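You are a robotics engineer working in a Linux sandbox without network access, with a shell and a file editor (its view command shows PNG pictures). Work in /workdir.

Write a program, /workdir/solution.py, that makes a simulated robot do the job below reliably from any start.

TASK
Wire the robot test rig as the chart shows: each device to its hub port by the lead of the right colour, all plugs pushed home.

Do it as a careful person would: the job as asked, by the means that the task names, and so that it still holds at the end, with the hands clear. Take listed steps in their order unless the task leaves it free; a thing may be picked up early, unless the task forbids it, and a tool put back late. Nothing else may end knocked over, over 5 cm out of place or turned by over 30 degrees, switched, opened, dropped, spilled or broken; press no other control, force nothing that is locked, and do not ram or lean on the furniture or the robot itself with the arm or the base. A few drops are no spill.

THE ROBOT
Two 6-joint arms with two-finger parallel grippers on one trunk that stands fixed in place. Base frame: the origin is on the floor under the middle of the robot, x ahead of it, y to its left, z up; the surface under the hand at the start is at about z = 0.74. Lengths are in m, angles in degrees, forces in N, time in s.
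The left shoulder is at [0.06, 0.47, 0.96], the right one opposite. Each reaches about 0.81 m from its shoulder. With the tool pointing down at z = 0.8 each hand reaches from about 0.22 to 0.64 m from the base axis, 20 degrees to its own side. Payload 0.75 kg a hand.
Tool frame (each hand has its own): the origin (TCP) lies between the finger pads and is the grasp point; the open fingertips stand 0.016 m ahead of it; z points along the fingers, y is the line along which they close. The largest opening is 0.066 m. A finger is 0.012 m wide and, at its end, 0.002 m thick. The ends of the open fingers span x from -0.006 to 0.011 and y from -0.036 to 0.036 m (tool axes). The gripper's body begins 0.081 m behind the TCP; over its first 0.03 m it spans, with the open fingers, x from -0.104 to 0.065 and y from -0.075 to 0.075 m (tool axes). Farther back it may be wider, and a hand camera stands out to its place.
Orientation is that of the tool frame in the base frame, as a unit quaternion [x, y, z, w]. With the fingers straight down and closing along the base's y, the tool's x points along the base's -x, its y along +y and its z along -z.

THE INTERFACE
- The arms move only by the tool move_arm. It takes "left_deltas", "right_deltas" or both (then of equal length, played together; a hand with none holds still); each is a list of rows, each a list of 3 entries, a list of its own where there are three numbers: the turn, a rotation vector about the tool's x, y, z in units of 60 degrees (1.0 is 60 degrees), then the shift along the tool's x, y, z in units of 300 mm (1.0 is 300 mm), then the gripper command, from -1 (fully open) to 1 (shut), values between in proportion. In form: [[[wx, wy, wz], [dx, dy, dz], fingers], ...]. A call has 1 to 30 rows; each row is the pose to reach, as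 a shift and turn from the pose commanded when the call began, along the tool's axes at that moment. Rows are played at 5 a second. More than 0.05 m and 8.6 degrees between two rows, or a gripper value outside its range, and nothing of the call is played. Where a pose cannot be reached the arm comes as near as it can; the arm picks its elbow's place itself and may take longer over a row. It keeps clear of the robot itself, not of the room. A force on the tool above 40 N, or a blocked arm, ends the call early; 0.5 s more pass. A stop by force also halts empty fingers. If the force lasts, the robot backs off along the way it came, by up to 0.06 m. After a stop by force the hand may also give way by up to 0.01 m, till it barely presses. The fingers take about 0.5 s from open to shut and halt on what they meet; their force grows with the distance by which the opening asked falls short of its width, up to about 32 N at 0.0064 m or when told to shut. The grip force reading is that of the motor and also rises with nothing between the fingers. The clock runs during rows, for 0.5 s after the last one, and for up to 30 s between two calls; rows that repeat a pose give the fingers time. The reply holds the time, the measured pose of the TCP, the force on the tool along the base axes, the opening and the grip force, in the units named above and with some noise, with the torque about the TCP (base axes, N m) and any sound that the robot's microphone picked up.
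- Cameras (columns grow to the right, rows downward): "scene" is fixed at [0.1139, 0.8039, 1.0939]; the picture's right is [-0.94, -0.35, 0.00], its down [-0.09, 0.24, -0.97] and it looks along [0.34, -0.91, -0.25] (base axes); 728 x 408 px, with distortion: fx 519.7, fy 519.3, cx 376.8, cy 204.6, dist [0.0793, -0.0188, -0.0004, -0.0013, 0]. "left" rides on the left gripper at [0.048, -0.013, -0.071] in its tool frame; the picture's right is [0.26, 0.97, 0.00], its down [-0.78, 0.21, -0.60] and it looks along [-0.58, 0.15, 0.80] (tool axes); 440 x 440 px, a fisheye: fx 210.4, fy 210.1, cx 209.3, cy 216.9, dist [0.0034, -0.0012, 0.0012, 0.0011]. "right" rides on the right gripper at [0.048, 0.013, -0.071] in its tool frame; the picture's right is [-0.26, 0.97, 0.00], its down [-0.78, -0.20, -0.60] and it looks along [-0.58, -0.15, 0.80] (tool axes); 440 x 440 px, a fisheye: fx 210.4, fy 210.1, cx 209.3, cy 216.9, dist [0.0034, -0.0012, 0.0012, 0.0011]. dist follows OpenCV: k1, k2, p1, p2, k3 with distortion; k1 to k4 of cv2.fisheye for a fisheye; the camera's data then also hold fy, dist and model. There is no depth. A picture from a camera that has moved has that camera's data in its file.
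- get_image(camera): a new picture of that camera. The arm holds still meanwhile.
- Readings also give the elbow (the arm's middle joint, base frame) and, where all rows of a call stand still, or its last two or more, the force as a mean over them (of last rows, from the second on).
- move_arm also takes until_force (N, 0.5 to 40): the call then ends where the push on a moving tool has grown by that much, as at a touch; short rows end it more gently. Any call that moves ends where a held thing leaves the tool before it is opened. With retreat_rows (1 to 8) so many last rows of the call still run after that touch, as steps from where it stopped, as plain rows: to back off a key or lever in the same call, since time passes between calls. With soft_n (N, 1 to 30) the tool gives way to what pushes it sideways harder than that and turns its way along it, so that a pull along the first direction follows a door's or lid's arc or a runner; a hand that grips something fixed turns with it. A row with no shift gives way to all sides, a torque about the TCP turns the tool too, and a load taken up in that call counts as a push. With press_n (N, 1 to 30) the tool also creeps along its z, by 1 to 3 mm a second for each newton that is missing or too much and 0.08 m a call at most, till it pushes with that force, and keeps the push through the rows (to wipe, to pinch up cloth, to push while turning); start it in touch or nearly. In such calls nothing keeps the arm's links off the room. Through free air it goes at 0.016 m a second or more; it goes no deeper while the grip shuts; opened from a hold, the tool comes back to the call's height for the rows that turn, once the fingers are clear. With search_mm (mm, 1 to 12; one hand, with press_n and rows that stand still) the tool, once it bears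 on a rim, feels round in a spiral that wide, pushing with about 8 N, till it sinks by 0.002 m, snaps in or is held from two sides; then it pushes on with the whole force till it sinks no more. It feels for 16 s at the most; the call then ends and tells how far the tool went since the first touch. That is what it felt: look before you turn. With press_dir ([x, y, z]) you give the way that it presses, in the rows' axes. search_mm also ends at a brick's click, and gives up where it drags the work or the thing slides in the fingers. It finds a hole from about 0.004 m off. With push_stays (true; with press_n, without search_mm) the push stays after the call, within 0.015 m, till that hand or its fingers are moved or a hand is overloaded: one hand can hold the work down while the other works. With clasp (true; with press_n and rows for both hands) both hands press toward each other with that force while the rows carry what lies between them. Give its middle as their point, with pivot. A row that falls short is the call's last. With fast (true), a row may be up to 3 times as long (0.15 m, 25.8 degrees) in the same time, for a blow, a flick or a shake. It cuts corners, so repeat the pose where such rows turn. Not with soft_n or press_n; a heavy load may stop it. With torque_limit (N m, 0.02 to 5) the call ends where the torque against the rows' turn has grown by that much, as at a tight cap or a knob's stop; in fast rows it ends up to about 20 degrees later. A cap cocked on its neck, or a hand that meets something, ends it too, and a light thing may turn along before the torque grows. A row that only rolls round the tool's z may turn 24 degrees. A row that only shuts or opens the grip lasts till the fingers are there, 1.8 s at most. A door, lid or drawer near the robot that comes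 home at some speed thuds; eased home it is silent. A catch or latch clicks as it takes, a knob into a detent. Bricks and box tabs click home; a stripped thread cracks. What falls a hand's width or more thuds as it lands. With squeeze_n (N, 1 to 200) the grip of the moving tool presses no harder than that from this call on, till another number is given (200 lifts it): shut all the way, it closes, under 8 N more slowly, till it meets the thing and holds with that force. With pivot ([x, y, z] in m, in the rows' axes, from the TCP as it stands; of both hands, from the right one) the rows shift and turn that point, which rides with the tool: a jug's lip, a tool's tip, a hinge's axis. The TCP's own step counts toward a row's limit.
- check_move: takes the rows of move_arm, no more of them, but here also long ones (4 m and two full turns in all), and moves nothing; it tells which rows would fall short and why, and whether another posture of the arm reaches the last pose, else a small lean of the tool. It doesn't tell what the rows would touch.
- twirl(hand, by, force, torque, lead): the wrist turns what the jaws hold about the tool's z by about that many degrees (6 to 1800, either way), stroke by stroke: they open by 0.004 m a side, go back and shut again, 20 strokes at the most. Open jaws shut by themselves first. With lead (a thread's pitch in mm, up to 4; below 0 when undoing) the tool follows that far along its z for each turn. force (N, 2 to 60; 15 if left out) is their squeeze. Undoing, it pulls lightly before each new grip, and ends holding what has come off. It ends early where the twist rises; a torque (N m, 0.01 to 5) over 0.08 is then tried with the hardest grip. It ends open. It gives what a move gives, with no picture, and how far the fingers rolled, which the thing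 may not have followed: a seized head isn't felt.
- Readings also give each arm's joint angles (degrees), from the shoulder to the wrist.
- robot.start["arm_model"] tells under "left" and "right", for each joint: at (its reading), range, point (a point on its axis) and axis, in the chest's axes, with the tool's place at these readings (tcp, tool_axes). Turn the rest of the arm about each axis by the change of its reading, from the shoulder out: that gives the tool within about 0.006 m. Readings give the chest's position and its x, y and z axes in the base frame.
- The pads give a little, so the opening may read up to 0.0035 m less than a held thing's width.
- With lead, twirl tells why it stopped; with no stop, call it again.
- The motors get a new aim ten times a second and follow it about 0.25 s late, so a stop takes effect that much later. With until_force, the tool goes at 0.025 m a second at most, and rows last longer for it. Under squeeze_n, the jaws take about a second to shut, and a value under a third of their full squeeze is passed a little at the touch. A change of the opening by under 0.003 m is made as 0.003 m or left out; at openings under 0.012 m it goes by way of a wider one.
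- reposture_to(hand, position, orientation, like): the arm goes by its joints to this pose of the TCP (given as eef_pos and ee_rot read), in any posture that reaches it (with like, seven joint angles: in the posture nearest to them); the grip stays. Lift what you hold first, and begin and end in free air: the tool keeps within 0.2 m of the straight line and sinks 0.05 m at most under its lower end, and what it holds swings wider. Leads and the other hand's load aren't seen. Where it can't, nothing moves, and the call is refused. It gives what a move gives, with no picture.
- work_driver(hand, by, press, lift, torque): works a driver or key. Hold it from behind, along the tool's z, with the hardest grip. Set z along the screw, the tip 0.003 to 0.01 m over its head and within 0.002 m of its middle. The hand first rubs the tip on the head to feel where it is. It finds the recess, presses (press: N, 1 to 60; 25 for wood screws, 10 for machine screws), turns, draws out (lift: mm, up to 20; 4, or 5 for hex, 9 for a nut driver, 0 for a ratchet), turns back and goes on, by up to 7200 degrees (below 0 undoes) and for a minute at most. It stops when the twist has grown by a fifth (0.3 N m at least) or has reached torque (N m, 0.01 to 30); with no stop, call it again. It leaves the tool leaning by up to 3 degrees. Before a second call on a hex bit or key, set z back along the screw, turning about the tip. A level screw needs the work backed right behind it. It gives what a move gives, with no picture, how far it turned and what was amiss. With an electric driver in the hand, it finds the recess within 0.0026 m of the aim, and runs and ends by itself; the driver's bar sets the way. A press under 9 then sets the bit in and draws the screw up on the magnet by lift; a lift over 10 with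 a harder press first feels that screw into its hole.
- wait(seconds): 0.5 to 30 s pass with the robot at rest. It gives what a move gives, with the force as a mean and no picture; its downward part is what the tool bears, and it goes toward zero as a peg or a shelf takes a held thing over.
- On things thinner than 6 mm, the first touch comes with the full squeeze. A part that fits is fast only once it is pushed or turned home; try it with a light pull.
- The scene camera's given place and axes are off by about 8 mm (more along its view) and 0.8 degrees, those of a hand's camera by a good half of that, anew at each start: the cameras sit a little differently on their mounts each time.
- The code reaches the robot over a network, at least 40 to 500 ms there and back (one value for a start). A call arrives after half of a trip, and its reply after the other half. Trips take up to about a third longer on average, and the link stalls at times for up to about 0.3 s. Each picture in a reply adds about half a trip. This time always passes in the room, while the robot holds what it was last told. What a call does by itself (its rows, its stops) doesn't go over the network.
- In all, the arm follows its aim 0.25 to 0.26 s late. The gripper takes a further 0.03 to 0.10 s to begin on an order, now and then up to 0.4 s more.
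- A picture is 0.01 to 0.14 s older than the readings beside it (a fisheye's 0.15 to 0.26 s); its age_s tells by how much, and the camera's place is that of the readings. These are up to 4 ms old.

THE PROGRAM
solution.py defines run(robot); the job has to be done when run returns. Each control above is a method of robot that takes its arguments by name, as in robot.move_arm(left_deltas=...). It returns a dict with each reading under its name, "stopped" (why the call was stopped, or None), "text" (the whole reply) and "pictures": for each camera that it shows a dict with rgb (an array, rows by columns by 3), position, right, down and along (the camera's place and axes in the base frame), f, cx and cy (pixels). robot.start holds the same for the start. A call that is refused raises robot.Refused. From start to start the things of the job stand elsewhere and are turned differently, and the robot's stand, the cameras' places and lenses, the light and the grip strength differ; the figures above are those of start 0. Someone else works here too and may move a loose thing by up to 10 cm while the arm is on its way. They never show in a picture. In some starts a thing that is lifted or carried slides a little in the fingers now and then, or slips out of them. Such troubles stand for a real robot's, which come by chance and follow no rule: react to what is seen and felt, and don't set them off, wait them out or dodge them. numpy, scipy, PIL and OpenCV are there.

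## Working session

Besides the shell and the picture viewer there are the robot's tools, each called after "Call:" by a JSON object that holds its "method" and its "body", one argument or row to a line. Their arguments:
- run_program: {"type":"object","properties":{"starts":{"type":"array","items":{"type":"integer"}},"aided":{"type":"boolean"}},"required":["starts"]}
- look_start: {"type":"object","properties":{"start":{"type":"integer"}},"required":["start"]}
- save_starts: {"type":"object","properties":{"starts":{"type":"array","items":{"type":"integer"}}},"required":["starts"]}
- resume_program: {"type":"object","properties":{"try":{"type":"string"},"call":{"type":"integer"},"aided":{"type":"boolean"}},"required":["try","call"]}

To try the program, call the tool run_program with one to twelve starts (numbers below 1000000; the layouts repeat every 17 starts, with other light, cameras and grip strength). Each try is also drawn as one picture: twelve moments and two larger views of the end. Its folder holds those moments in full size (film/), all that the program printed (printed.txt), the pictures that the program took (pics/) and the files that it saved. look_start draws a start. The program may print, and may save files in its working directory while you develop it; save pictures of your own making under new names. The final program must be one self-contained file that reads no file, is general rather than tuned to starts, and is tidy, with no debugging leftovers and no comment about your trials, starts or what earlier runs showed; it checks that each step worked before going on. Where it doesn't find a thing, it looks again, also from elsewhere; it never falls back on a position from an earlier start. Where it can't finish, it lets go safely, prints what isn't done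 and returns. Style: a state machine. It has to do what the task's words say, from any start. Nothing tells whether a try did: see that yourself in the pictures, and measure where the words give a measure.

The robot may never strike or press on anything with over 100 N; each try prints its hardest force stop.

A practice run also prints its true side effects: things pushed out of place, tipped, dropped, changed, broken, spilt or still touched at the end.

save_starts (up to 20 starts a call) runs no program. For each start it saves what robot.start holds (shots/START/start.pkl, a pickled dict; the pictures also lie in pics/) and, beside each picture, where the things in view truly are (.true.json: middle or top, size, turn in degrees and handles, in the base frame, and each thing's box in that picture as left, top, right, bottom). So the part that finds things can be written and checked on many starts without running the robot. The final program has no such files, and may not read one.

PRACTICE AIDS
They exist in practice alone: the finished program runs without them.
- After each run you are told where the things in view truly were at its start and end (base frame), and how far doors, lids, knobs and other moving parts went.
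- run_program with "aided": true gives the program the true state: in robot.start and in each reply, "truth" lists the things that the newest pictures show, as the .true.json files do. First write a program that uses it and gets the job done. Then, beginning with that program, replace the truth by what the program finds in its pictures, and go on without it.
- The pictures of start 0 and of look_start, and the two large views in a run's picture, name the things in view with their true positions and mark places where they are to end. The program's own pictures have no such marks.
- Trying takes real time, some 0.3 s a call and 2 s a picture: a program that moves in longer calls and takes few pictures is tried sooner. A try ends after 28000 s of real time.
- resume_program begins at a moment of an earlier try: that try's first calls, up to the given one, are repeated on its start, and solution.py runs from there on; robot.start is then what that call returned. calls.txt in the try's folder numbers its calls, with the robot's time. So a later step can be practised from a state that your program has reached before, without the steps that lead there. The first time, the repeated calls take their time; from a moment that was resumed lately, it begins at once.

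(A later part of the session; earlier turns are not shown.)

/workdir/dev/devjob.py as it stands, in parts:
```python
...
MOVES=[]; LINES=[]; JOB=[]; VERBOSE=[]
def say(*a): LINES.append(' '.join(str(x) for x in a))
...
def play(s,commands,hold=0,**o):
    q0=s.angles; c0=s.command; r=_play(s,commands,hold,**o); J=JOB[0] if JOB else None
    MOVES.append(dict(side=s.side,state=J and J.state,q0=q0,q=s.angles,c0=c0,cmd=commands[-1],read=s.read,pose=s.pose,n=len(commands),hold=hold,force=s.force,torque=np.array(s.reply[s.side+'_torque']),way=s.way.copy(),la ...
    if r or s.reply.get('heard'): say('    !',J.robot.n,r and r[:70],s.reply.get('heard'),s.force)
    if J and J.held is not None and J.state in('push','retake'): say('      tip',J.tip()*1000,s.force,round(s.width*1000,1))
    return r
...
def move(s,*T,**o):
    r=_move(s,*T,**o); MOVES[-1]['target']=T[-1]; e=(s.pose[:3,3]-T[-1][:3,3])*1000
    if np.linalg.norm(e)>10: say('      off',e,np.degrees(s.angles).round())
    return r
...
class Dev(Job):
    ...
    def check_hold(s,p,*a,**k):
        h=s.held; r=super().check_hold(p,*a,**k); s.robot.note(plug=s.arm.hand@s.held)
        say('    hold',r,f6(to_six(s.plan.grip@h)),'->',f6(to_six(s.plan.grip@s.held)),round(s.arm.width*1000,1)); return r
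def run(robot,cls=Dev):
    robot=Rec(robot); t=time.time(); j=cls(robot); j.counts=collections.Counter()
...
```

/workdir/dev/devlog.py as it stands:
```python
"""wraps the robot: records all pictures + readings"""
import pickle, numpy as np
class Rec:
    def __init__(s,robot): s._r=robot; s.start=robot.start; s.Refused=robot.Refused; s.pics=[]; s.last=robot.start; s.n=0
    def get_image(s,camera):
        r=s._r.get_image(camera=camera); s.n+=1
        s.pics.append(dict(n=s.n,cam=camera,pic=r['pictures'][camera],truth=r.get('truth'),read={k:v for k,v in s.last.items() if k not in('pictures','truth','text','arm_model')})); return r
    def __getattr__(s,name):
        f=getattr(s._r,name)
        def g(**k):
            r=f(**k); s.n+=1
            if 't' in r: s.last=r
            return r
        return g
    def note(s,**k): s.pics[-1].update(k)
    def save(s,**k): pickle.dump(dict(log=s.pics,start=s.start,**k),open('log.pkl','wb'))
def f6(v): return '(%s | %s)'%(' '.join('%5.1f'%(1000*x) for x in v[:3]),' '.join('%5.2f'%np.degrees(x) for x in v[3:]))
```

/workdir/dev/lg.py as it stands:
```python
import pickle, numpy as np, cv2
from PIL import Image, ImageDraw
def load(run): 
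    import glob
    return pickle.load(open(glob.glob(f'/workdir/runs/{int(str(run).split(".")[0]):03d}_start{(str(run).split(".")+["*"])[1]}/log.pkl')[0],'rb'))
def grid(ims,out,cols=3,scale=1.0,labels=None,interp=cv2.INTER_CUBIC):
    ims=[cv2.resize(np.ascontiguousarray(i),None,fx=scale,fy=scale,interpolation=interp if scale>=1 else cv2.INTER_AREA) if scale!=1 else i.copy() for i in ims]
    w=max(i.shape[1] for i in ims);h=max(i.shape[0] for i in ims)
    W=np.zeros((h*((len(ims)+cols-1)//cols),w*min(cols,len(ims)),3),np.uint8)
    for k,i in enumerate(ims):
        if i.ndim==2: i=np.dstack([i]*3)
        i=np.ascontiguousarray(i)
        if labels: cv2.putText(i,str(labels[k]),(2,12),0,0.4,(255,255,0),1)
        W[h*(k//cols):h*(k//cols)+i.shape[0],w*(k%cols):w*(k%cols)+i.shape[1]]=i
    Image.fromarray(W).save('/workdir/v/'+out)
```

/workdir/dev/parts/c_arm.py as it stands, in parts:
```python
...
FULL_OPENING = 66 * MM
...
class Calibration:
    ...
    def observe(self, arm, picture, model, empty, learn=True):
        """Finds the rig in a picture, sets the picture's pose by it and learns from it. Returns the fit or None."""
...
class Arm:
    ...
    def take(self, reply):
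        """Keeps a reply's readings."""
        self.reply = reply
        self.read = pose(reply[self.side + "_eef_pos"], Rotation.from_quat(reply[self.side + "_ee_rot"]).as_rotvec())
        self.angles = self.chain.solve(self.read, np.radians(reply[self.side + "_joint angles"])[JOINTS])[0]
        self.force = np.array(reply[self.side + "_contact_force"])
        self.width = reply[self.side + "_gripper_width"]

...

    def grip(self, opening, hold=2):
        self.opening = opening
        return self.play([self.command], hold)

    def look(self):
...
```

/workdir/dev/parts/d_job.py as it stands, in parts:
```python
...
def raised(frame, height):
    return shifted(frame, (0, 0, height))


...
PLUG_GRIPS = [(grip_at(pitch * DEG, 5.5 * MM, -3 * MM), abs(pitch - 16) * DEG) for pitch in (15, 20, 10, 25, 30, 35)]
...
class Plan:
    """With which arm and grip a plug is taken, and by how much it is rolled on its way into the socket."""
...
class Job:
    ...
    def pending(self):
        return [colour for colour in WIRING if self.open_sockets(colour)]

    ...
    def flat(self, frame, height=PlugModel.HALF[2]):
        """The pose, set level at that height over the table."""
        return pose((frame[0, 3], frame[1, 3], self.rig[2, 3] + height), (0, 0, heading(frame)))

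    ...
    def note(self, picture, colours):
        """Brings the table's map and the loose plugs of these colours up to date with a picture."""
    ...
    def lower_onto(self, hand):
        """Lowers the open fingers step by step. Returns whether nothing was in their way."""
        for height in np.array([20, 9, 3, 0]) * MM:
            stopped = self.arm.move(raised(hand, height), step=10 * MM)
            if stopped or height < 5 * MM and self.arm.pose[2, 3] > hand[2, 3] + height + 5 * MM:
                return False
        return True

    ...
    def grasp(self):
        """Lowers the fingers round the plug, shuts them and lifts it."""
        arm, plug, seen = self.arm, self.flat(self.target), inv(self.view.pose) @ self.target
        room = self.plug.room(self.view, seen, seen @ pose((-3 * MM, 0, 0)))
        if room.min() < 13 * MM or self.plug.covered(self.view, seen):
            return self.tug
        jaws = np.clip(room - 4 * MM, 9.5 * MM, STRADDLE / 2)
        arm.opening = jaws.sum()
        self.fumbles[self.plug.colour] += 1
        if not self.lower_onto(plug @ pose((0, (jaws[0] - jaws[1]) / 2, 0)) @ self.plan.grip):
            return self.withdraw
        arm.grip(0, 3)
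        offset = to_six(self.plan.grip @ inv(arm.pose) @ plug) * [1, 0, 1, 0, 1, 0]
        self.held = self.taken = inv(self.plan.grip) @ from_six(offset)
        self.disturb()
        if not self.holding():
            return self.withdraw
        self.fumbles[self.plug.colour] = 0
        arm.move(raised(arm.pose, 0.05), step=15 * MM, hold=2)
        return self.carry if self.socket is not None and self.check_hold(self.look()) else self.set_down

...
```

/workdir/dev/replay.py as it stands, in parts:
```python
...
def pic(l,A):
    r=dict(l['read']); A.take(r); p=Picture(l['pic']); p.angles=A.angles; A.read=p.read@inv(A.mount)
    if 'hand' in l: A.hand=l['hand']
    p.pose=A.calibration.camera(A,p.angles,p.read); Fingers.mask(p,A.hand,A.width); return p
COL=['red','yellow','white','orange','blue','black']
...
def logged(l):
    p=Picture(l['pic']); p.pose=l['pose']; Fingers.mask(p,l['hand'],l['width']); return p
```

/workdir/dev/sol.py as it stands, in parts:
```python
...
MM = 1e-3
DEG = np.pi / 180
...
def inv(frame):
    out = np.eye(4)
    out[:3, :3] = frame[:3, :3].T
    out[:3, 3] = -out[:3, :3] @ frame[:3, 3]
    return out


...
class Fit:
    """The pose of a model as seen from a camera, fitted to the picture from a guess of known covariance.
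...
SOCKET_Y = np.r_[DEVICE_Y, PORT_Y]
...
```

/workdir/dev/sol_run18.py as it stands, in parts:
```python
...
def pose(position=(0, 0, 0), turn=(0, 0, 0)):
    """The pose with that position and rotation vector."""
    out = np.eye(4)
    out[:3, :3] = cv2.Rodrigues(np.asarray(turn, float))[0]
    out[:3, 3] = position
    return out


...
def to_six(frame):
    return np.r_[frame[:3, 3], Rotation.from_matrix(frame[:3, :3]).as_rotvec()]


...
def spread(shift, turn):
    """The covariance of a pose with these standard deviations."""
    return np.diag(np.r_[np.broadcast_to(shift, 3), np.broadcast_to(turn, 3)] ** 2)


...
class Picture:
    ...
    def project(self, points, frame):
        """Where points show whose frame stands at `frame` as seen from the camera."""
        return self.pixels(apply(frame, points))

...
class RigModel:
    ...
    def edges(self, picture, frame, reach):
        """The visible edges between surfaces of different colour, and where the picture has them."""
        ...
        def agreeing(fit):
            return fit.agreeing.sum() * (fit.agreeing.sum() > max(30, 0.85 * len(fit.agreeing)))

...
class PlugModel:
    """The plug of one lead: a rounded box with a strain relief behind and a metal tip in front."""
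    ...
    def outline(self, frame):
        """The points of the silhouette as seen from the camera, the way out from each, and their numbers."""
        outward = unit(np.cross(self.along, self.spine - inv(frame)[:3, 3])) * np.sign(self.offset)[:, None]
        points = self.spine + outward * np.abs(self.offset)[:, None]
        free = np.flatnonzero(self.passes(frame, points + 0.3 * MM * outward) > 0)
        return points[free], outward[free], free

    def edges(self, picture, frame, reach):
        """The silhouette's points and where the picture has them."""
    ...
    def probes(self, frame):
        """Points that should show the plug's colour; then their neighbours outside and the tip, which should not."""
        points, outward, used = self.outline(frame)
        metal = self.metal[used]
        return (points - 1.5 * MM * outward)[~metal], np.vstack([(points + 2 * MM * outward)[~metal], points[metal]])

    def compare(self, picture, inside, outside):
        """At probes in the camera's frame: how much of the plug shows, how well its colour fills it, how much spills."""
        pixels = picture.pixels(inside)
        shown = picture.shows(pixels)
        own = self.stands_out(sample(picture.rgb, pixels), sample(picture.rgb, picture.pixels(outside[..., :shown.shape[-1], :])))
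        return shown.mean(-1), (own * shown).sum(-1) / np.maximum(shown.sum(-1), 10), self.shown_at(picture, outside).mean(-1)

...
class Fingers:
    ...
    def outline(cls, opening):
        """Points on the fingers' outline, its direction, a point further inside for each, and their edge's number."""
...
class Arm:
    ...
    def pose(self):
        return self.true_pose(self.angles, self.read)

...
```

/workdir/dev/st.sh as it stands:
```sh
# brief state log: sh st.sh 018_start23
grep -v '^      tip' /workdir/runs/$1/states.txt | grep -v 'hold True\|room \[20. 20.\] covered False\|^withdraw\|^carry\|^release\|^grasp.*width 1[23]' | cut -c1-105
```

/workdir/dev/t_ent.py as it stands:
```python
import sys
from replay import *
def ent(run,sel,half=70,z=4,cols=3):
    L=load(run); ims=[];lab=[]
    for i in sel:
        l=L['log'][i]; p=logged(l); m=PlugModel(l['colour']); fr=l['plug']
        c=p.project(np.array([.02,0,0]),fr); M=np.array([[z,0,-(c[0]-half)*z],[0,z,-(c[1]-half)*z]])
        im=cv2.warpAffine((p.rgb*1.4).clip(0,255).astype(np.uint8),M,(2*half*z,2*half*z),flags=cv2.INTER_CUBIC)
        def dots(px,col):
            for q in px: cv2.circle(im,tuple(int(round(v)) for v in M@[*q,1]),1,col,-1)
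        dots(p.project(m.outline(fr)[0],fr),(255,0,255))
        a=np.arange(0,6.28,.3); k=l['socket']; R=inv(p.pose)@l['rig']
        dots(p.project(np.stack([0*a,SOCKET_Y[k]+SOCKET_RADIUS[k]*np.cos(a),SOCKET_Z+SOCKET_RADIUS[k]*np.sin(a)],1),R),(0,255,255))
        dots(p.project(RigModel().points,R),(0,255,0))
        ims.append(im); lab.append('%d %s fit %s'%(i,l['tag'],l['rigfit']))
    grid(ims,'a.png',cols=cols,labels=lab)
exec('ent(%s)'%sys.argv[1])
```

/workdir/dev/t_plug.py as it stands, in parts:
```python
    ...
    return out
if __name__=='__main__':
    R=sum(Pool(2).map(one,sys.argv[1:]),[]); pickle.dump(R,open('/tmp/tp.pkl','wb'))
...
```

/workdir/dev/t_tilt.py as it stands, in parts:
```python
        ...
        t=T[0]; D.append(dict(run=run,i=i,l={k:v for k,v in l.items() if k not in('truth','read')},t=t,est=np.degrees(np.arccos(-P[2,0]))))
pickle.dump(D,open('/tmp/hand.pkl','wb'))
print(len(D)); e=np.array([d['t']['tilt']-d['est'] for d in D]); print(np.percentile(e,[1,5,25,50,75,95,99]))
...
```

```bash
cd /workdir/dev; cat > t_tilt2.py <<'EOF'
from replay import *
import sys
from multiprocessing import Pool
D=pickle.load(open('/tmp/hand.pkl','rb'))
P={c:PlugModel(c) for c in COL}
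LOOSE=spread((4*MM,0.3*MM,3*MM),(0.3*DEG,10*DEG,0.4*DEG))
NEAR=np.array([pose((x*MM,0,z*MM),(0,p*DEG,0)) for x in np.arange(-6,6.1,1.5) for z in np.arange(-3,6.1,1) for p in range(-15,28,3)])
def one(d):
    l=d['l']; p=logged(l); m=P[l['colour']]; fr=l['plug']
    frames=fr@NEAR
    pr=(pts@frames[:,:3,:3].swapaxes(1,2)+frames[:,None,:3,3] for pts in m.probes(fr))
    shown,filled,spilt=m.compare(p,*pr)
    g=frames[(filled-spilt).argmax()]
    f=Fit(p,g,LOOSE,lambda frame,reach:m.edges(p,frame,reach),(6,4,3,2))
    W=l['pose']@f.frame
    return dict(est=np.degrees(np.arccos(-W[2,0])),sd=np.degrees(f.covariance[4,4]**.5),n=f.agreeing.sum(),frame=f.frame,true=d['t']['tilt'],prior=d['est'],c=l['colour'],run=d['run'],i=d['i'],tag=l['tag'],px=f.pixels)
if __name__=='__main__':
    R=Pool(2).map(one,D); pickle.dump(R,open('/tmp/hand2.pkl','wb'))
    for c in COL[:5]:
        for name,r in(('level',[x for x in R if x['c']==c and abs(x['true']-x['prior'])<4]),('tilted',[x for x in R if x['c']==c and abs(x['true']-x['prior'])>=4])):
            if r: print(c,name,len(r),np.percentile([x['est']-x['true'] for x in r],[0,5,25,50,75,95,100]).round(1),'sd',np.percentile([x['sd'] for x in r],[50,90]).round(1))
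EOF
time python t_tilt2.py
```

```text
red level 71 [-29.5  -7.1  -1.8  -0.1   1.4   3.8   8.7] sd [1.3 1.8]
red tilted 2 [0.1 0.4 2.  3.9 5.8 7.4 7.8] sd [1.2 1.3]
yellow level 70 [-3.1 -2.2 -0.5  1.1  2.2  4.1 11.9] sd [1.4 2. ]
yellow tilted 29 [-0.3  0.6  1.8  2.8  5.3  9.2 13. ] sd [1.  1.3]
white level 87 [-30.2 -25.9 -22.1 -15.7  -3.6   3.1   8.5] sd [1.1 1.7]
white tilted 1 [5.6 5.6 5.6 5.6 5.6 5.6 5.6] sd [1.4 1.4]
orange level 101 [-6.6 -3.9 -1.1  0.9  2.2  4.5  5.8] sd [1.3 1.7]
orange tilted 6 [-3.3 -2.5  0.1  1.1  2.5  3.2  3.3] sd [1.2 1.4]
blue level 79 [-9.5 -1.7  0.   1.1  2.1  3.7  5.7] sd [1.2 1.5]
blue tilted 4 [1.2 1.2 1.3 1.7 2.3 2.9 3. ] sd [0.9 1.2]
real	0m23.985s
user	0m46.545s
sys	0m0.559s
```

```bash
cd /workdir/dev; cat > t_tilt3.py <<'EOF'
from replay import *
import sys
D=pickle.load(open('/tmp/hand.pkl','rb')); R=pickle.load(open('/tmp/hand2.pkl','rb'))
sel=[(d,x) for d,x in zip(D,R) if eval(sys.argv[1])]; print(len(sel)); n=int(sys.argv[2]); sel=sel[::max(1,len(sel)//n)][:n]
ims=[];lab=[]
for d,x in sel:
    p=logged(d['l']); m=PlugModel(x['c']); half,z=62,3
    c=p.project(np.array([-.005,0,0]),x['frame']); M=np.array([[z,0,-(c[0]-half*.7)*z],[0,z,-(c[1]-half)*z]])
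    im=cv2.warpAffine((255*(p.rgb.clip(0)/255)**.7).clip(0,255).astype(np.uint8),M,(int(1.4*half*z),2*half*z),flags=cv2.INTER_CUBIC)
    for q in p.project(m.outline(x['frame'])[0],x['frame']): cv2.circle(im,tuple(int(round(v)) for v in M@[*q,1]),1,(255,0,255),-1)
    for q in x['px']: cv2.circle(im,tuple(int(round(v)) for v in M@[*q,1]),1,(0,255,255),-1)
    ims.append(im); lab.append('%s/%d true %d est %.1f'%(x['run'],x['i'],x['true'],x['est']))
grid(ims,'a.png',cols=6,labels=lab)
EOF
python t_tilt3.py "abs(x['est']-x['true'])>4 and (x['c']!='white' or x['i']%4==0)" 18
```

```text
55
```

View /workdir/v/a.png

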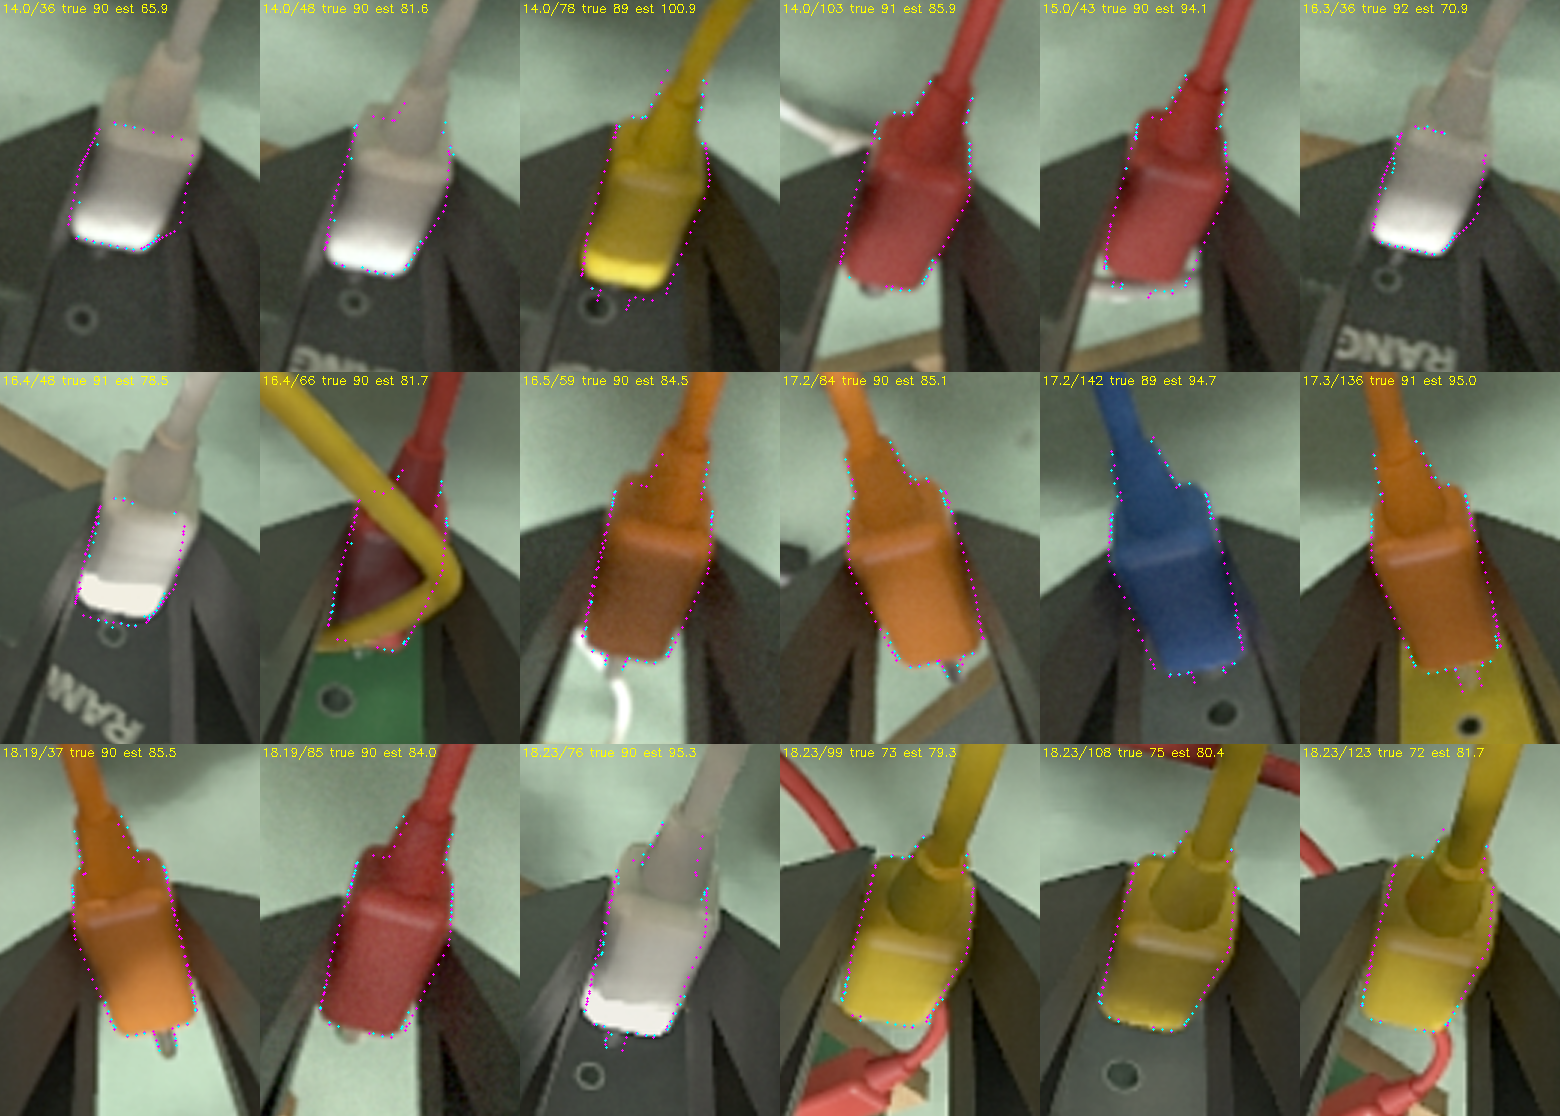

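```bash
cd /workdir/dev
cat > resume.py <<'EOF'
"""dev: rebuild a Job from the log of an earlier run at call N (a choose boundary)"""
from devjob import *
import replay, devjob
def resumed(robot,run,N,cls=Dev,loose=True):
    L=replay.load(run); rec=Rec(robot); now=robot.start; rec.start=L['start']; j=cls(rec); j.counts=collections.Counter(); rec.n=N
    arms={a.side:a for a in j.arms}; last=None
    for l in L['log']:
        if l['n']>N or 'pose' not in l: continue
        a=arms[l['cam']]; p=replay.pic(l,a); last=l
        if l['tag'] in('survey','approach','release'): j.calibration.observe(a,p,j.model,set(range(12))-set(l['filled']))
    j.filled={k:Plan(j.arms[int(SOCKET_Y[k]<0)],PLUG_GRIPS[0][0],0.,0.) for k in last['filled']}
    for m in L['moves']:
        if m['call']>N: break
        a=arms[m['side']]; a.command,a.way,a.lag=m['cmd'],m['way'],m['lag']; j.arm=a
    for a in j.arms:
        a.take(dict(last['read'],**now) if a.side+'_eef_pos' not in now else now); a.opening=FULL_OPENING
    for l in [l for l in L['log'] if l['n']<=N and l.get('tag') in('survey','release','withdraw','search')][-(40 if loose else 0):]:
        j.note(replay.logged(l),j.pending())
    j.survey=j.choose
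    return j
def go(robot,run,N,cls=Dev,**k):
    t=time.time(); j=resumed(robot,run,N,cls,**k); robot=j.robot
    try: j.run()
    except Exception: say(traceback.format_exc()); print(traceback.format_exc()[-600:])
    finally:
        print('filled',len(j.filled),'real %.0f s'%(time.time()-t),dict(j.counts))
        open('states.txt','w').write('\n'.join(LINES)+'\n'); robot.save(moves=MOVES)
EOF
python - <<'EOF'
p='parts/c_arm.py'; s=open(p).read()
s=s.replace('''    def grip(self, opening, hold=2):
        self.opening = opening
        return self.play([self.command], hold)
''','''    def grip(self, opening, hold=2, squeeze=200):
        self.opening = opening
        return self.play([self.command], hold, squeeze_n=squeeze)
''')
open(p,'w').write(s)
p='parts/d_job.py'; s=open(p).read()
s=s.replace('''        """Lowers the fingers round the plug, shuts them and lifts it."""
''','''        """Takes the plug. Its cord may hold its tail up, so a light grip first strokes it flat onto the table."""
''')
s=s.replace('''        if not self.lower_onto(plug @ pose((0, (jaws[0] - jaws[1]) / 2, 0)) @ self.plan.grip):
            return self.withdraw
        arm.grip(0, 3)
        offset''','''        if not self.lower_onto(plug @ pose((0, (jaws[0] - jaws[1]) / 2, 5 * MM)) @ self.plan.grip):
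            return self.withdraw
        arm.grip(0, 3, squeeze=3)
        arm.move(raised(arm.pose, (plug @ self.plan.grip)[2, 3] - arm.pose[2, 3]), step=2 * MM, hold=2, force=np.array([0, 0, -4.0]))
        arm.grip(0, 3)
        offset''')
open(p,'w').write(s)
p='devjob.py'; s=open(p).read()
s=s.replace("    if J and J.held is not None and J.state in('push','retake')","    if J and J.state in VERBOSE: say('      z',round((s.pose[2,3]-(J.flat(J.target)@J.plan.grip)[2,3])*1000,1),s.force,round(s.width*1000,1),s.reply[s.side+'_gripper_force'])\n    if J and J.held is not None and J.state in('push','retake')")
s=s.replace("""round(s.arm.width*1000,1)); return r
def run""","""round(s.arm.width*1000,1),[(t['tilt'],) for t in s.robot.pics[-1]['truth'] or [] if t['name']==s.plug.colour+' plug' and np.linalg.norm(t['centre']-(s.arm.pose@s.held)[:3,3])<.02]); return r
def run""")
open(p,'w').write(s)
EOF
sh build.sh; cat > ../solution.py <<'EOF'
import sys; sys.path.insert(0,'/workdir/dev')
from resume import *
VERBOSE[:]=['grasp']
def run(robot): go(robot,'18.23',486)
EOF
sed -n 484,488p ../runs/018_start23/calls.txt | cut -c1-150
```

```text
484 810.3 s move_arm
485 813.4 s move_arm
486 813.5 s get_image
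487 817.0 s move_arm
488 817.2 s get_image
```

Call:
{"method": "resume_program", "body": {
  "try": "018_start23",
  "call": 486,
  "aided": true
}}

```text
start 23: the program ran to its end; ended at 900 s after 40 calls; force stops 0; side effects: none; picture: runs/019_start23/film.png
truly, at the start (base frame, m): red lead middle [0.389, 0.204, 0.744]; red plug middle [0.501, 0.213, 0.747], turned -99.0 degrees; red plug middle [0.482, 0.154, 0.747], turned -100.0 degrees; yellow lead middle [0.36, 0.265, 0.744]; yellow plug middle [0.433, 0.344, 0.747], turned -57.0 degrees; yellow plug middle [0.466, 0.292, 0.747], turned -62.0 degrees; white lead middle [0.349, 0.105, 0.743]; white plug middle [0.46, 0.102, 0.747], turned -108.0 degrees; white plug middle [0.441, 0.043, 0.747], turned -108.0 degrees; orange lead middle [0.393, -0.056, 0.743]; orange plug middle [0.495, -0.015, 0.747], turned -85.0 degrees; orange plug middle [0.501, -0.077, 0.747], turned -85.0 degrees; blue lead middle [0.405, -0.301, 0.743]; blue plug middle [0.512, -0.285, 0.747], turned -98.0 degrees; blue plug middle [0.504, -0.346, 0.747], turned -98.0 degrees; black lead middle [0.404, -0.212, 0.743]
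truly, at the end (base frame, m): red lead middle [0.463, 0.196, 0.769]; red plug middle [0.524, 0.333, 0.778], turned -86.0 degrees; red plug middle [0.525, 0.1, 0.778], turned -90.0 degrees; yellow lead middle [0.456, 0.172, 0.778]; yellow plug middle [0.525, 0.255, 0.778], turned -90.0 degrees; yellow plug middle [0.524, 0.061, 0.778], turned -93.0 degrees; white lead middle [0.428, 0.099, 0.759]; white plug middle [0.527, 0.175, 0.778], turned -90.0 degrees; white plug middle [0.527, 0.02, 0.778], turned -90.0 degrees; orange lead middle [0.428, -0.098, 0.759]; orange plug middle [0.527, -0.02, 0.778], turned -89.0 degrees; orange plug middle [0.527, -0.175, 0.778], turned -90.0 degrees; blue lead middle [0.433, -0.16, 0.761]; blue plug middle [0.524, -0.061, 0.778], turned -88.0 degrees; blue plug middle [0.525, -0.255, 0.778], turned -90.0 degrees; black lead middle [0.441, -0.217, 0.761]
filled 12 real 69 s {'choose': 3, 'approach': 1, 'grasp': 1, 'carry': 1, 'enter': 1, 'push': 1, 'release': 1, 'inspect': 1, 'finish': 1, 'report': 1}
```

```bash
cd /workdir; cat runs/019_start23/states.txt | cut -c1-150; cd dev; cat > t_gt.py <<'EOF'
from replay import *
import sys
L=load(sys.argv[1])
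for i,l in enumerate(L['log']):
    if l.get('tag') in('approach','grasp','carry') and l['truth']: print(i,l['tag'],[(t['centre'],t['tilt']) for t in l['truth'] if t['name']==l['colour']+' plug'])
EOF
python t_gt.py 19.23
```

```text
choose [c486-486 p0--1] yellow -> 1 lane -inf at [466.1 284.8] 38
approach [c486-488 p0-0] left pitch 15 roll 0 cost 1 at [466.1 284.9] 36 sock 1
      room [20. 20.] covered False
      z 25.8 [ 0.6 -0.2  2.5] 27.7 0.1
      z 14.1 [ 1.9 -1.1  1.6] 27.6 0.0
      z 8.0 [-3.9  2.9  2.4] 27.6 0.1
      z 5.5 [-1.   1.9  2.4] 27.6 0.1
      z 5.5 [-2.6  2.8  1.3] 13.8 2.8
      z -1.5 [-2.4  0.7  4. ] 13.8 2.4
      z -1.6 [-5.8  3.3  5.5] 12.8 33.7
      z 46.3 [-0.9  0.3 -2.9] 12.8 33.0
    hold True (  2.9   0.0   1.7 |  0.00 -0.45  0.00) -> (  2.7   0.0   1.6 | -0.03 -0.39  0.08) 12.8 [(89,)]
grasp [c488-497 p1-1] width 12.8
    hold True (  2.7   0.0   1.6 | -0.03 -0.39  0.08) -> (  3.1   0.5   1.7 |  0.02 -0.74  0.63) 12.8 [(90,)]
carry [c497-499 p2-2] 
enter [c499-504 p3-2] [ 3.8  0.4 -0.3]
      tip [ 5.2  0.5 -0.3] [-18.5   4.4   3.3] 12.8
    ! 506 None snap [-14.1   0.2  -2. ]
      tip [ 8.6  0.4 -0.3] [-14.1   0.2  -2. ] 12.8
      tip [10.   0.3 -0.9] [-28.5   3.6   2.3] 12.8
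push [c504-507 p3-2] 
release [c507-512 p3-3] 
choose [c512-512 p4-3] 
inspect [c512-525 p4-9] [0, 1, 2, 3, 4, 5, 6, 7, 8, 9, 10, 11] doubted []
choose [c525-525 p10-9] 
finish [c525-526 p10-9] 
report [c526-526 p10-9] 
0 approach [([0.461, 0.285, 0.751], 71), ([0.524, 0.061, 0.778], 90)]
1 grasp [([0.461, 0.284, 0.795], 89), ([0.524, 0.061, 0.778], 90)]
2 carry [([0.498, 0.253, 0.778], 90), ([0.524, 0.061, 0.778], 90)]
```

```bash
cd /workdir; sh dev/st.sh 018_start19 | grep -v '^approach\|snap\|^push' | head -100;  grep -A22 '^inspect' runs/018_start19/states.txt | head -24; cd dev; python - <<'EOF'
from replay import *
L=load('18.19')
for i,l in enumerate(L['log']):
    t=[(t['centre'],t['yaw'],t['tilt']) for t in l['truth'] or [] if t['name']=='blue plug' and abs(t['centre'][1]+.06)<.01 and t['centre'][2]>.77]
    if t and i%4==0: print(i,l.get('tag'),t)
EOF
```

```text
survey [c0-44 p0-19] [488.4   0.6 739. ]{'red': ['[415.6 178.7] 2', '[411.7 241.5] 0'], 'yellow': ['[369.
choose [c44-44 p20-19] yellow -> None lane 445 at [395.2 343.9] -23
set_down [c53-55 p21-20] at [395.4 454.3] 18
choose [c59-59 p22-21] yellow -> None lane 390 at [369.9 285.1] -39
set_down [c67-69 p23-22] at [372.9 400.1] 14
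choose [c73-73 p24-23] red -> None lane 285 at [411.2 242.4] 4
set_down [c81-83 p25-24] at [396.3 292.9] 21
choose [c87-87 p26-25] red -> None lane 230 at [413.3 180.3] 2
set_down [c95-97 p27-26] at [396.7 238.8] 24
choose [c101-101 p28-27] blue -> None lane 445 at [ 377.2 -369.4] -16
set_down [c110-112 p29-28] at [ 376.6 -451.6] -35
choose [c116-116 p30-29] blue -> None lane 390 at [ 397.7 -307.5] -22
set_down [c124-126 p31-30] at [ 397.  -397.7] -35
choose [c130-130 p32-31] black -> None lane 285 at [ 421.6 -256.8] 22
set_down [c138-140 p33-32] at [ 407.5 -303. ] 7
choose [c144-144 p34-33] black -> None lane 230 at [ 395.8 -201.7] 32
set_down [c152-154 p35-34] at [ 406.1 -237.5] 19
choose [c158-158 p36-35] orange -> 3 lane -inf at [347.6 -92.4] -18
enter [c169-173 p39-38] [ 2.5 -0.  -0.7]
choose [c182-182 p40-39] orange -> 9 lane -inf at [376.2 -35.9] 47
enter [c193-198 p43-42] [ 3.3  0.  -1.9]
set_down [c205-207 p43-42] at [413.2 -56.1] 35
choose [c211-211 p44-43] orange -> 9 lane -inf at [413.7 -56.7] 35
      off [-2.6  3.8 10.5] [50. 52. 59. -6. 56. 55.]
enter [c222-235 p47-47] [3.9 0.3 0. ]
choose [c243-243 p49-48] black -> 11 lane -inf at [ 405.4 -239. ] 17
enter [c254-259 p52-51] [ 3.2 -1.1 -0.4]
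choose [c268-268 p53-52] blue -> None lane 445 at [ 392.2 -396.6] -31
set_down [c278-280 p55-54] at [ 401.6 -453.9] -35
choose [c284-284 p56-55] black -> 5 lane -inf at [ 455.9 -322. ] -41
enter [c295-299 p59-58] [ 2.8  0.5 -0.1]
choose [c307-307 p60-59] blue -> 10 lane -inf at [ 334.1 -419. ] -107
enter [c318-322 p63-62] [2.8 0.6 0. ]
choose [c330-330 p64-63] blue -> 4 lane -inf at [ 362.8 -271.1] -88
      room [11. 20.] covered False
grasp [c332-332 p65-64] width 36.0
tug [c332-339 p65-64] width 2.4
    ! 340 stopped in row 4 (right hand): the held thing left the tool; the comma None [-0.2  0.8 -2.2]
      off [25.8 35.4 28.4] [ 47.  35.  90.  -0.  59. 149.]
set_down [c339-340 p65-64] at [ 358.3 -223.6] -100
choose [c344-344 p66-65] blue -> 4 lane -inf at [ 340.6 -233.5] -112
      room [11. 20.] covered False
grasp [c346-346 p67-66] width 36.0
      off [  7.9 -10.5  -2.7] [ 45.  37.  95.  -0.  52. 155.]
tug [c346-353 p67-66] width 3.2
      off [-13.   -4.2   0.8] [ 43.  29. 108.  -2.  42.  81.]
set_down [c353-355 p67-66] at [ 400.1 -213. ] -35
choose [c359-359 p68-67] blue -> 4 lane -inf at [ 389.7 -221.4] -47
      room [20. 19.] covered False
enter [c370-374 p71-70] [ 2.5 -1.1 -0.5]
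choose [c383-383 p72-71] white -> 8 lane -inf at [459.4  69.2] 24
enter [c395-399 p75-74] [ 2.4  0.1 -0.7]
choose [c408-408 p76-75] white -> 2 lane -inf at [433.9 127.2] 22
enter [c419-424 p79-78] [ 4.6  0.3 -0.9]
choose [c433-433 p80-79] red -> 6 lane -inf at [395.2 236. ] 23
enter [c444-449 p83-82] [ 3.2 -0.3 -0.4]
choose [c457-457 p84-83] red -> 0 lane -inf at [395.7 285.2] 51
enter [c468-472 p87-86] [3.4 0.3 0.2]
choose [c480-480 p88-87] yellow -> 7 lane -inf at [373.4 399. ] 12
enter [c491-495 p91-90] [ 3.4 -0.5  1. ]
choose [c503-503 p92-91] yellow -> 1 lane -inf at [342.6 243.9] 65
      room [20. 10.] covered False
grasp [c505-505 p93-92] width 36.0
tug [c505-512 p93-92] width 2.4
set_down [c512-514 p93-92] at [400.7 218.6] 35
choose [c518-518 p94-93] yellow -> 1 lane -inf at [401.1 219. ] 33
enter [c529-533 p97-96] [3.4 0.1 0.5]
choose [c541-541 p98-97] 
inspect [c541-554 p98-103] [0, 1, 2, 3, 4, 5, 6, 7, 8, 9, 10, 11] doubted [(5, np.float64(0.0028940913840
choose [c554-554 p104-103] 
retake [c554-564 p104-104] 
choose [c569-569 p106-105] 
inspect [c569-584 p106-112] [0, 1, 2, 3, 4, 5, 6, 7, 8, 9, 10, 11] doubted []
choose [c584-584 p113-112] 
finish [c584-585 p113-112] 
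report [c585-585 p113-112] 
inspect [c541-554 p98-103] [0, 1, 2, 3, 4, 5, 6, 7, 8, 9, 10, 11] doubted [(5, np.float64(0.002894091384003261))]
choose [c554-554 p104-103] 
      tip [-20.1   0.1  43.9] [-0.8  0.4  1.3] 22.4
      tip [-7.9  0.4 19.9] [-3.  -0.8  2.6] 22.4
      tip [-0.3  1.   9.9] [-3.9 -0.8  2.2] 22.4
      tip [ 5.2 -1.8  3.5] [-3.5 -1.7  2.2] 22.4
      tip [ 7.6  0.9 -0.8] [-2.1 -1.8  1.8] 22.4
      tip [ 8.   0.6 -0.8] [-6.9 -4.3  5.9] 13.2
      tip [10.3  0.4 -0.8] [-12.3  -2.7   2.1] 13.2
      tip [11.   0.1 -0.8] [-24.9  -3.8   5.2] 12.8
      tip [11.4 -0.  -0.8] [-30.8  -2.7   8.3] 12.8
retake [c554-564 p104-104] 
release [c564-569 p105-105] 
choose [c569-569 p106-105] 
inspect [c569-584 p106-112] [0, 1, 2, 3, 4, 5, 6, 7, 8, 9, 10, 11] doubted []
choose [c584-584 p113-112] 
finish [c584-585 p113-112] 
report [c585-585 p113-112] 
64 approach [([0.475, -0.061, 0.778], 131.0, 90)]
68 approach [([0.475, -0.061, 0.778], 135.0, 90)]
72 approach [([0.475, -0.061, 0.778], 141.0, 90)]
76 approach [([0.475, -0.061, 0.778], 141.0, 90)]
80 approach [([0.475, -0.061, 0.778], 141.0, 90)]
84 approach [([0.475, -0.061, 0.778], 141.0, 90)]
88 approach [([0.475, -0.061, 0.778], 141.0, 90)]
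92 approach [([0.475, -0.061, 0.778], 141.0, 90)]
96 carry [([0.475, -0.061, 0.778], 141.0, 90)]
100 inspect [([0.475, -0.061, 0.778], 141.0, 90)]
104 retake [([0.475, -0.061, 0.778], 141.0, 90)]
108 inspect [([0.475, -0.061, 0.778], 142.0, 90)]
112 inspect [([0.475, -0.061, 0.778], 142.0, 90)]
```

```bash
cd /workdir/runs; python - <<'EOF'
import glob,collections,re
C=collections.Counter(); fin=[]
for f in sorted(glob.glob('01[78]*/states.txt')):
    L=open(f).read().split('\n')
    for i,l in enumerate(L):
        if l.startswith('enter') and L[i+1].startswith('      tip') or l.startswith('enter') and 'snap' in L[i+1]:
            n=0;j=i+1;snap=None
            while not L[j].startswith('push'):
                if 'snap' in L[j]: snap=n+1
                if 'tip' in L[j]: n+=1
                j+=1
            C[snap]+=1
            if snap and snap>3: print(f,l,*L[i+1:j],sep='\n')
print(C)
EOF
grep -A22 'carry \[c220' 018_start19/states.txt | cut -c1-140
```

```text
Counter({2: 45, 3: 24, None: 15})
carry [c220-222 p46-46] 
      off [-2.6  3.8 10.5] [50. 52. 59. -6. 56. 55.]
    hold True ( -1.1  -0.2   0.2 | -0.12  0.25  0.24) -> ( -1.3  -0.0   0.2 | -0.08  0.22  0.59) 12.8
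enter [c222-235 p47-47] [3.9 0.3 0. ]
      tip [ 9.   0.2 -0.1] [-14.4  -6.7   0.6] 12.8
    ! 237 None snap [-20.4  -6.8  -0.5]
      tip [14.1  0.  -0.2] [-20.4  -6.8  -0.5] 12.8
      tip [14.4  0.1 -0.4] [-30.  -11.7   2.1] 12.8
push [c235-238 p48-47] 
release [c238-243 p48-48] 
choose [c243-243 p49-48] black -> 11 lane -inf at [ 405.4 -239. ] 17
approach [c243-245 p49-49] right pitch 15 roll 0 cost 1 at [ 405.7 -238.8] 17 sock 11
      room [20. 20.] covered False
    hold True ( -1.3   0.0  -0.4 |  0.00  0.18  0.00) -> ( -1.7  -0.3  -0.9 | -0.08  0.44  0.07) 12.8
grasp [c245-252 p50-50] width 12.8
    hold True ( -1.7  -0.3  -0.9 | -0.08  0.44  0.07) -> ( -1.8  -0.3  -0.8 | -0.12  0.39  0.15) 12.8
carry [c252-254 p51-51] 
enter [c254-259 p52-51] [ 3.2 -1.1 -0.4]
      tip [ 4.5 -1.  -0.8] [-14.3  -5.1   0.2] 12.8
      tip [ 8.2 -1.1 -0.7] [-13.4  -0.5  -1.2] 12.8
    ! 262 None snap [-24.5  -4.4   1.3]
      tip [10.2 -0.6 -0.7] [-24.5  -4.4   1.3] 12.8
      tip [10.2 -0.6 -0.7] [-24.9  -6.3   1.4] 12.8
```

```bash
cd /workdir/dev; cat > t_mv.py <<'EOF'
from replay import *
import sys
L=load(sys.argv[1]); a,b=map(int,sys.argv[2:4]); np.set_printoptions(precision=1,suppress=True,linewidth=200)
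for m in L['moves']:
    if a<=m['call']<=b: print(m['call'],m['state'],m['n'],m['pose'][:3,3]*1000,'err',f6(np.r_[m['pose'][:3,3]-m['target'][:3,3],to_six(m['pose']@inv(m['target']))[3:]]) if 'target' in m else '',m['force'],m['way'].astype(int),'lag',f6(to_six(m['lag']))[:20],round(m['width']*1000,1))
EOF
python t_mv.py 18.19 219 238; python t_ent.py "'18.19',[41,42,45,46,47],cols=5,z=2"
```

```text
219 grasp 4 [413.5 -54.8 806.3] err (  1.6   2.4  -0.5 |  0.16 -0.32 -0.01) [ 0.  -0.5 -2.6] [ 1 -1 -1  1  1 -1] lag ( -4.3   2.5  -3.5 | 12.8
221 carry 12 [443.7 -21.6 790.4] err (  0.7  -0.0   2.2 | -0.25 -0.43  0.18) [-3.8 -6.   0.3] [-1  1 -1  1  1 -1] lag ( -1.9   1.5  -4.7 | 12.8
223 enter 2 [449.6 -22.  788.7] err (  1.3  -0.3   0.6 |  0.22 -0.07  0.16) [-0.7 -1.6  1.2] [-1  1 -1  1  1 -1] lag ( -0.9   1.3  -2.7 | 12.8
224 enter 2 [452.6 -21.6 787.9] err ( -0.7   0.1  -0.3 | -0.07  0.40 -0.49) [-5.5 -6.3  0.3] [-1  1 -1  1  1 -1] lag (  0.6   1.5  -2.4 | 12.8
225 enter 2 [456.6 -20.6 788. ] err (  0.3   1.2  -0.2 |  0.09  0.04 -0.03) [-4.3 -5.6  1.1] [-1  1 -1  1 -1 -1] lag ( -0.2   1.3  -2.5 | 12.8
226 enter 1 [456.9 -23.  785.2] err ( -0.4  -1.2  -3.0 | -0.20  0.17  0.30) [ 5.1  5.6 -2. ] [-1 -1  1  1 -1 -1] lag (  0.0   0.1  -2.9 | 12.8
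227 enter 2 [458.  -23.  788.8] err (  0.2  -1.2   0.7 |  0.14 -0.17 -0.37) [ 0.7  0.8 -3. ] [-1 -1 -1  1  1  1] lag ( -0.9   1.7  -5.6 | 12.8
228 enter 3 [459.6 -18.  798.6] err ( -2.6   3.8  10.5 |  0.76  0.15 -0.13) [-11.9  -6.6  -3.2] [-1 -1 -1  1  1  1] lag ( -0.5   2.8  -4.9 | 12.8
229 enter 1 [460.1 -17.8 804. ] err ( -0.5   0.1   5.5 |  0.31  0.48 -0.48) [-17.6  -8.5  -5.3] [-1 -1 -1  1  1  1] lag ( -0.5   2.8  -4.9 | 12.8
230 enter 7 [442.5 -19.7 790.3] err (  0.3   2.0   2.2 |  0.02 -0.45  0.26) [-3.9 -5.2  0.2] [-1  1 -1  1  1 -1] lag ( -0.5   2.8  -4.9 | 12.8
232 enter 3 [448.2 -22.7 791.7] err ( -0.2  -0.6   1.1 | -0.15  0.36  0.09) [-4.7 -5.5  0.4] [-1  1 -1  1  1 -1] lag (  0.1   0.6  -3.1 | 12.8
233 enter 2 [452.1 -23.3 789.9] err ( -1.3  -1.2  -0.7 | -0.28  0.25  0.06) [-4.5 -5.2  0.6] [-1  1 -1  1  1 -1] lag (  0.2   1.0  -1.9 | 12.8
234 enter 2 [455.8 -22.4 790.6] err ( -0.6  -0.3   0.0 |  0.08 -0.09 -0.03) [-5.1 -4.3  2.2] [-1  1 -1  1  1 -1] lag ( -1.2   2.3  -2.1 | 12.8
235 enter 4 [463.3 -21.5 788.2] err (  0.9   0.6  -2.4 |  0.30  0.16 -0.27) [-8.8 -7.3 -1.2] [-1  1 -1  1  1 -1] lag ( -1.7   2.7  -2.0 | 12.8
236 push 1 [468.4 -21.8 787.9] err (  3.1  -0.2  -0.2 |  0.48 -0.29 -0.03) [-14.4  -6.7   0.6] [-1  1 -1  1  1 -1] lag ( -1.7   2.7  -2.0 | 12.8
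237 push 2 [473.5 -21.8 787.8] err (  3.1  -0.2  -0.3 |  0.51 -0.28 -0.41) [-20.4  -6.8  -0.5] [-1  1 -1  1  1 -1] lag ( -1.7   2.7  -2.0 | 12.8
238 push 1 [473.8 -21.8 787.9] err (  0.4  -0.1  -0.3 |  0.10  0.27 -0.15) [-30.  -11.7   2.1] [-1  1 -1  1  1 -1] lag ( -1.7   2.7  -2.0 | 12.8
```

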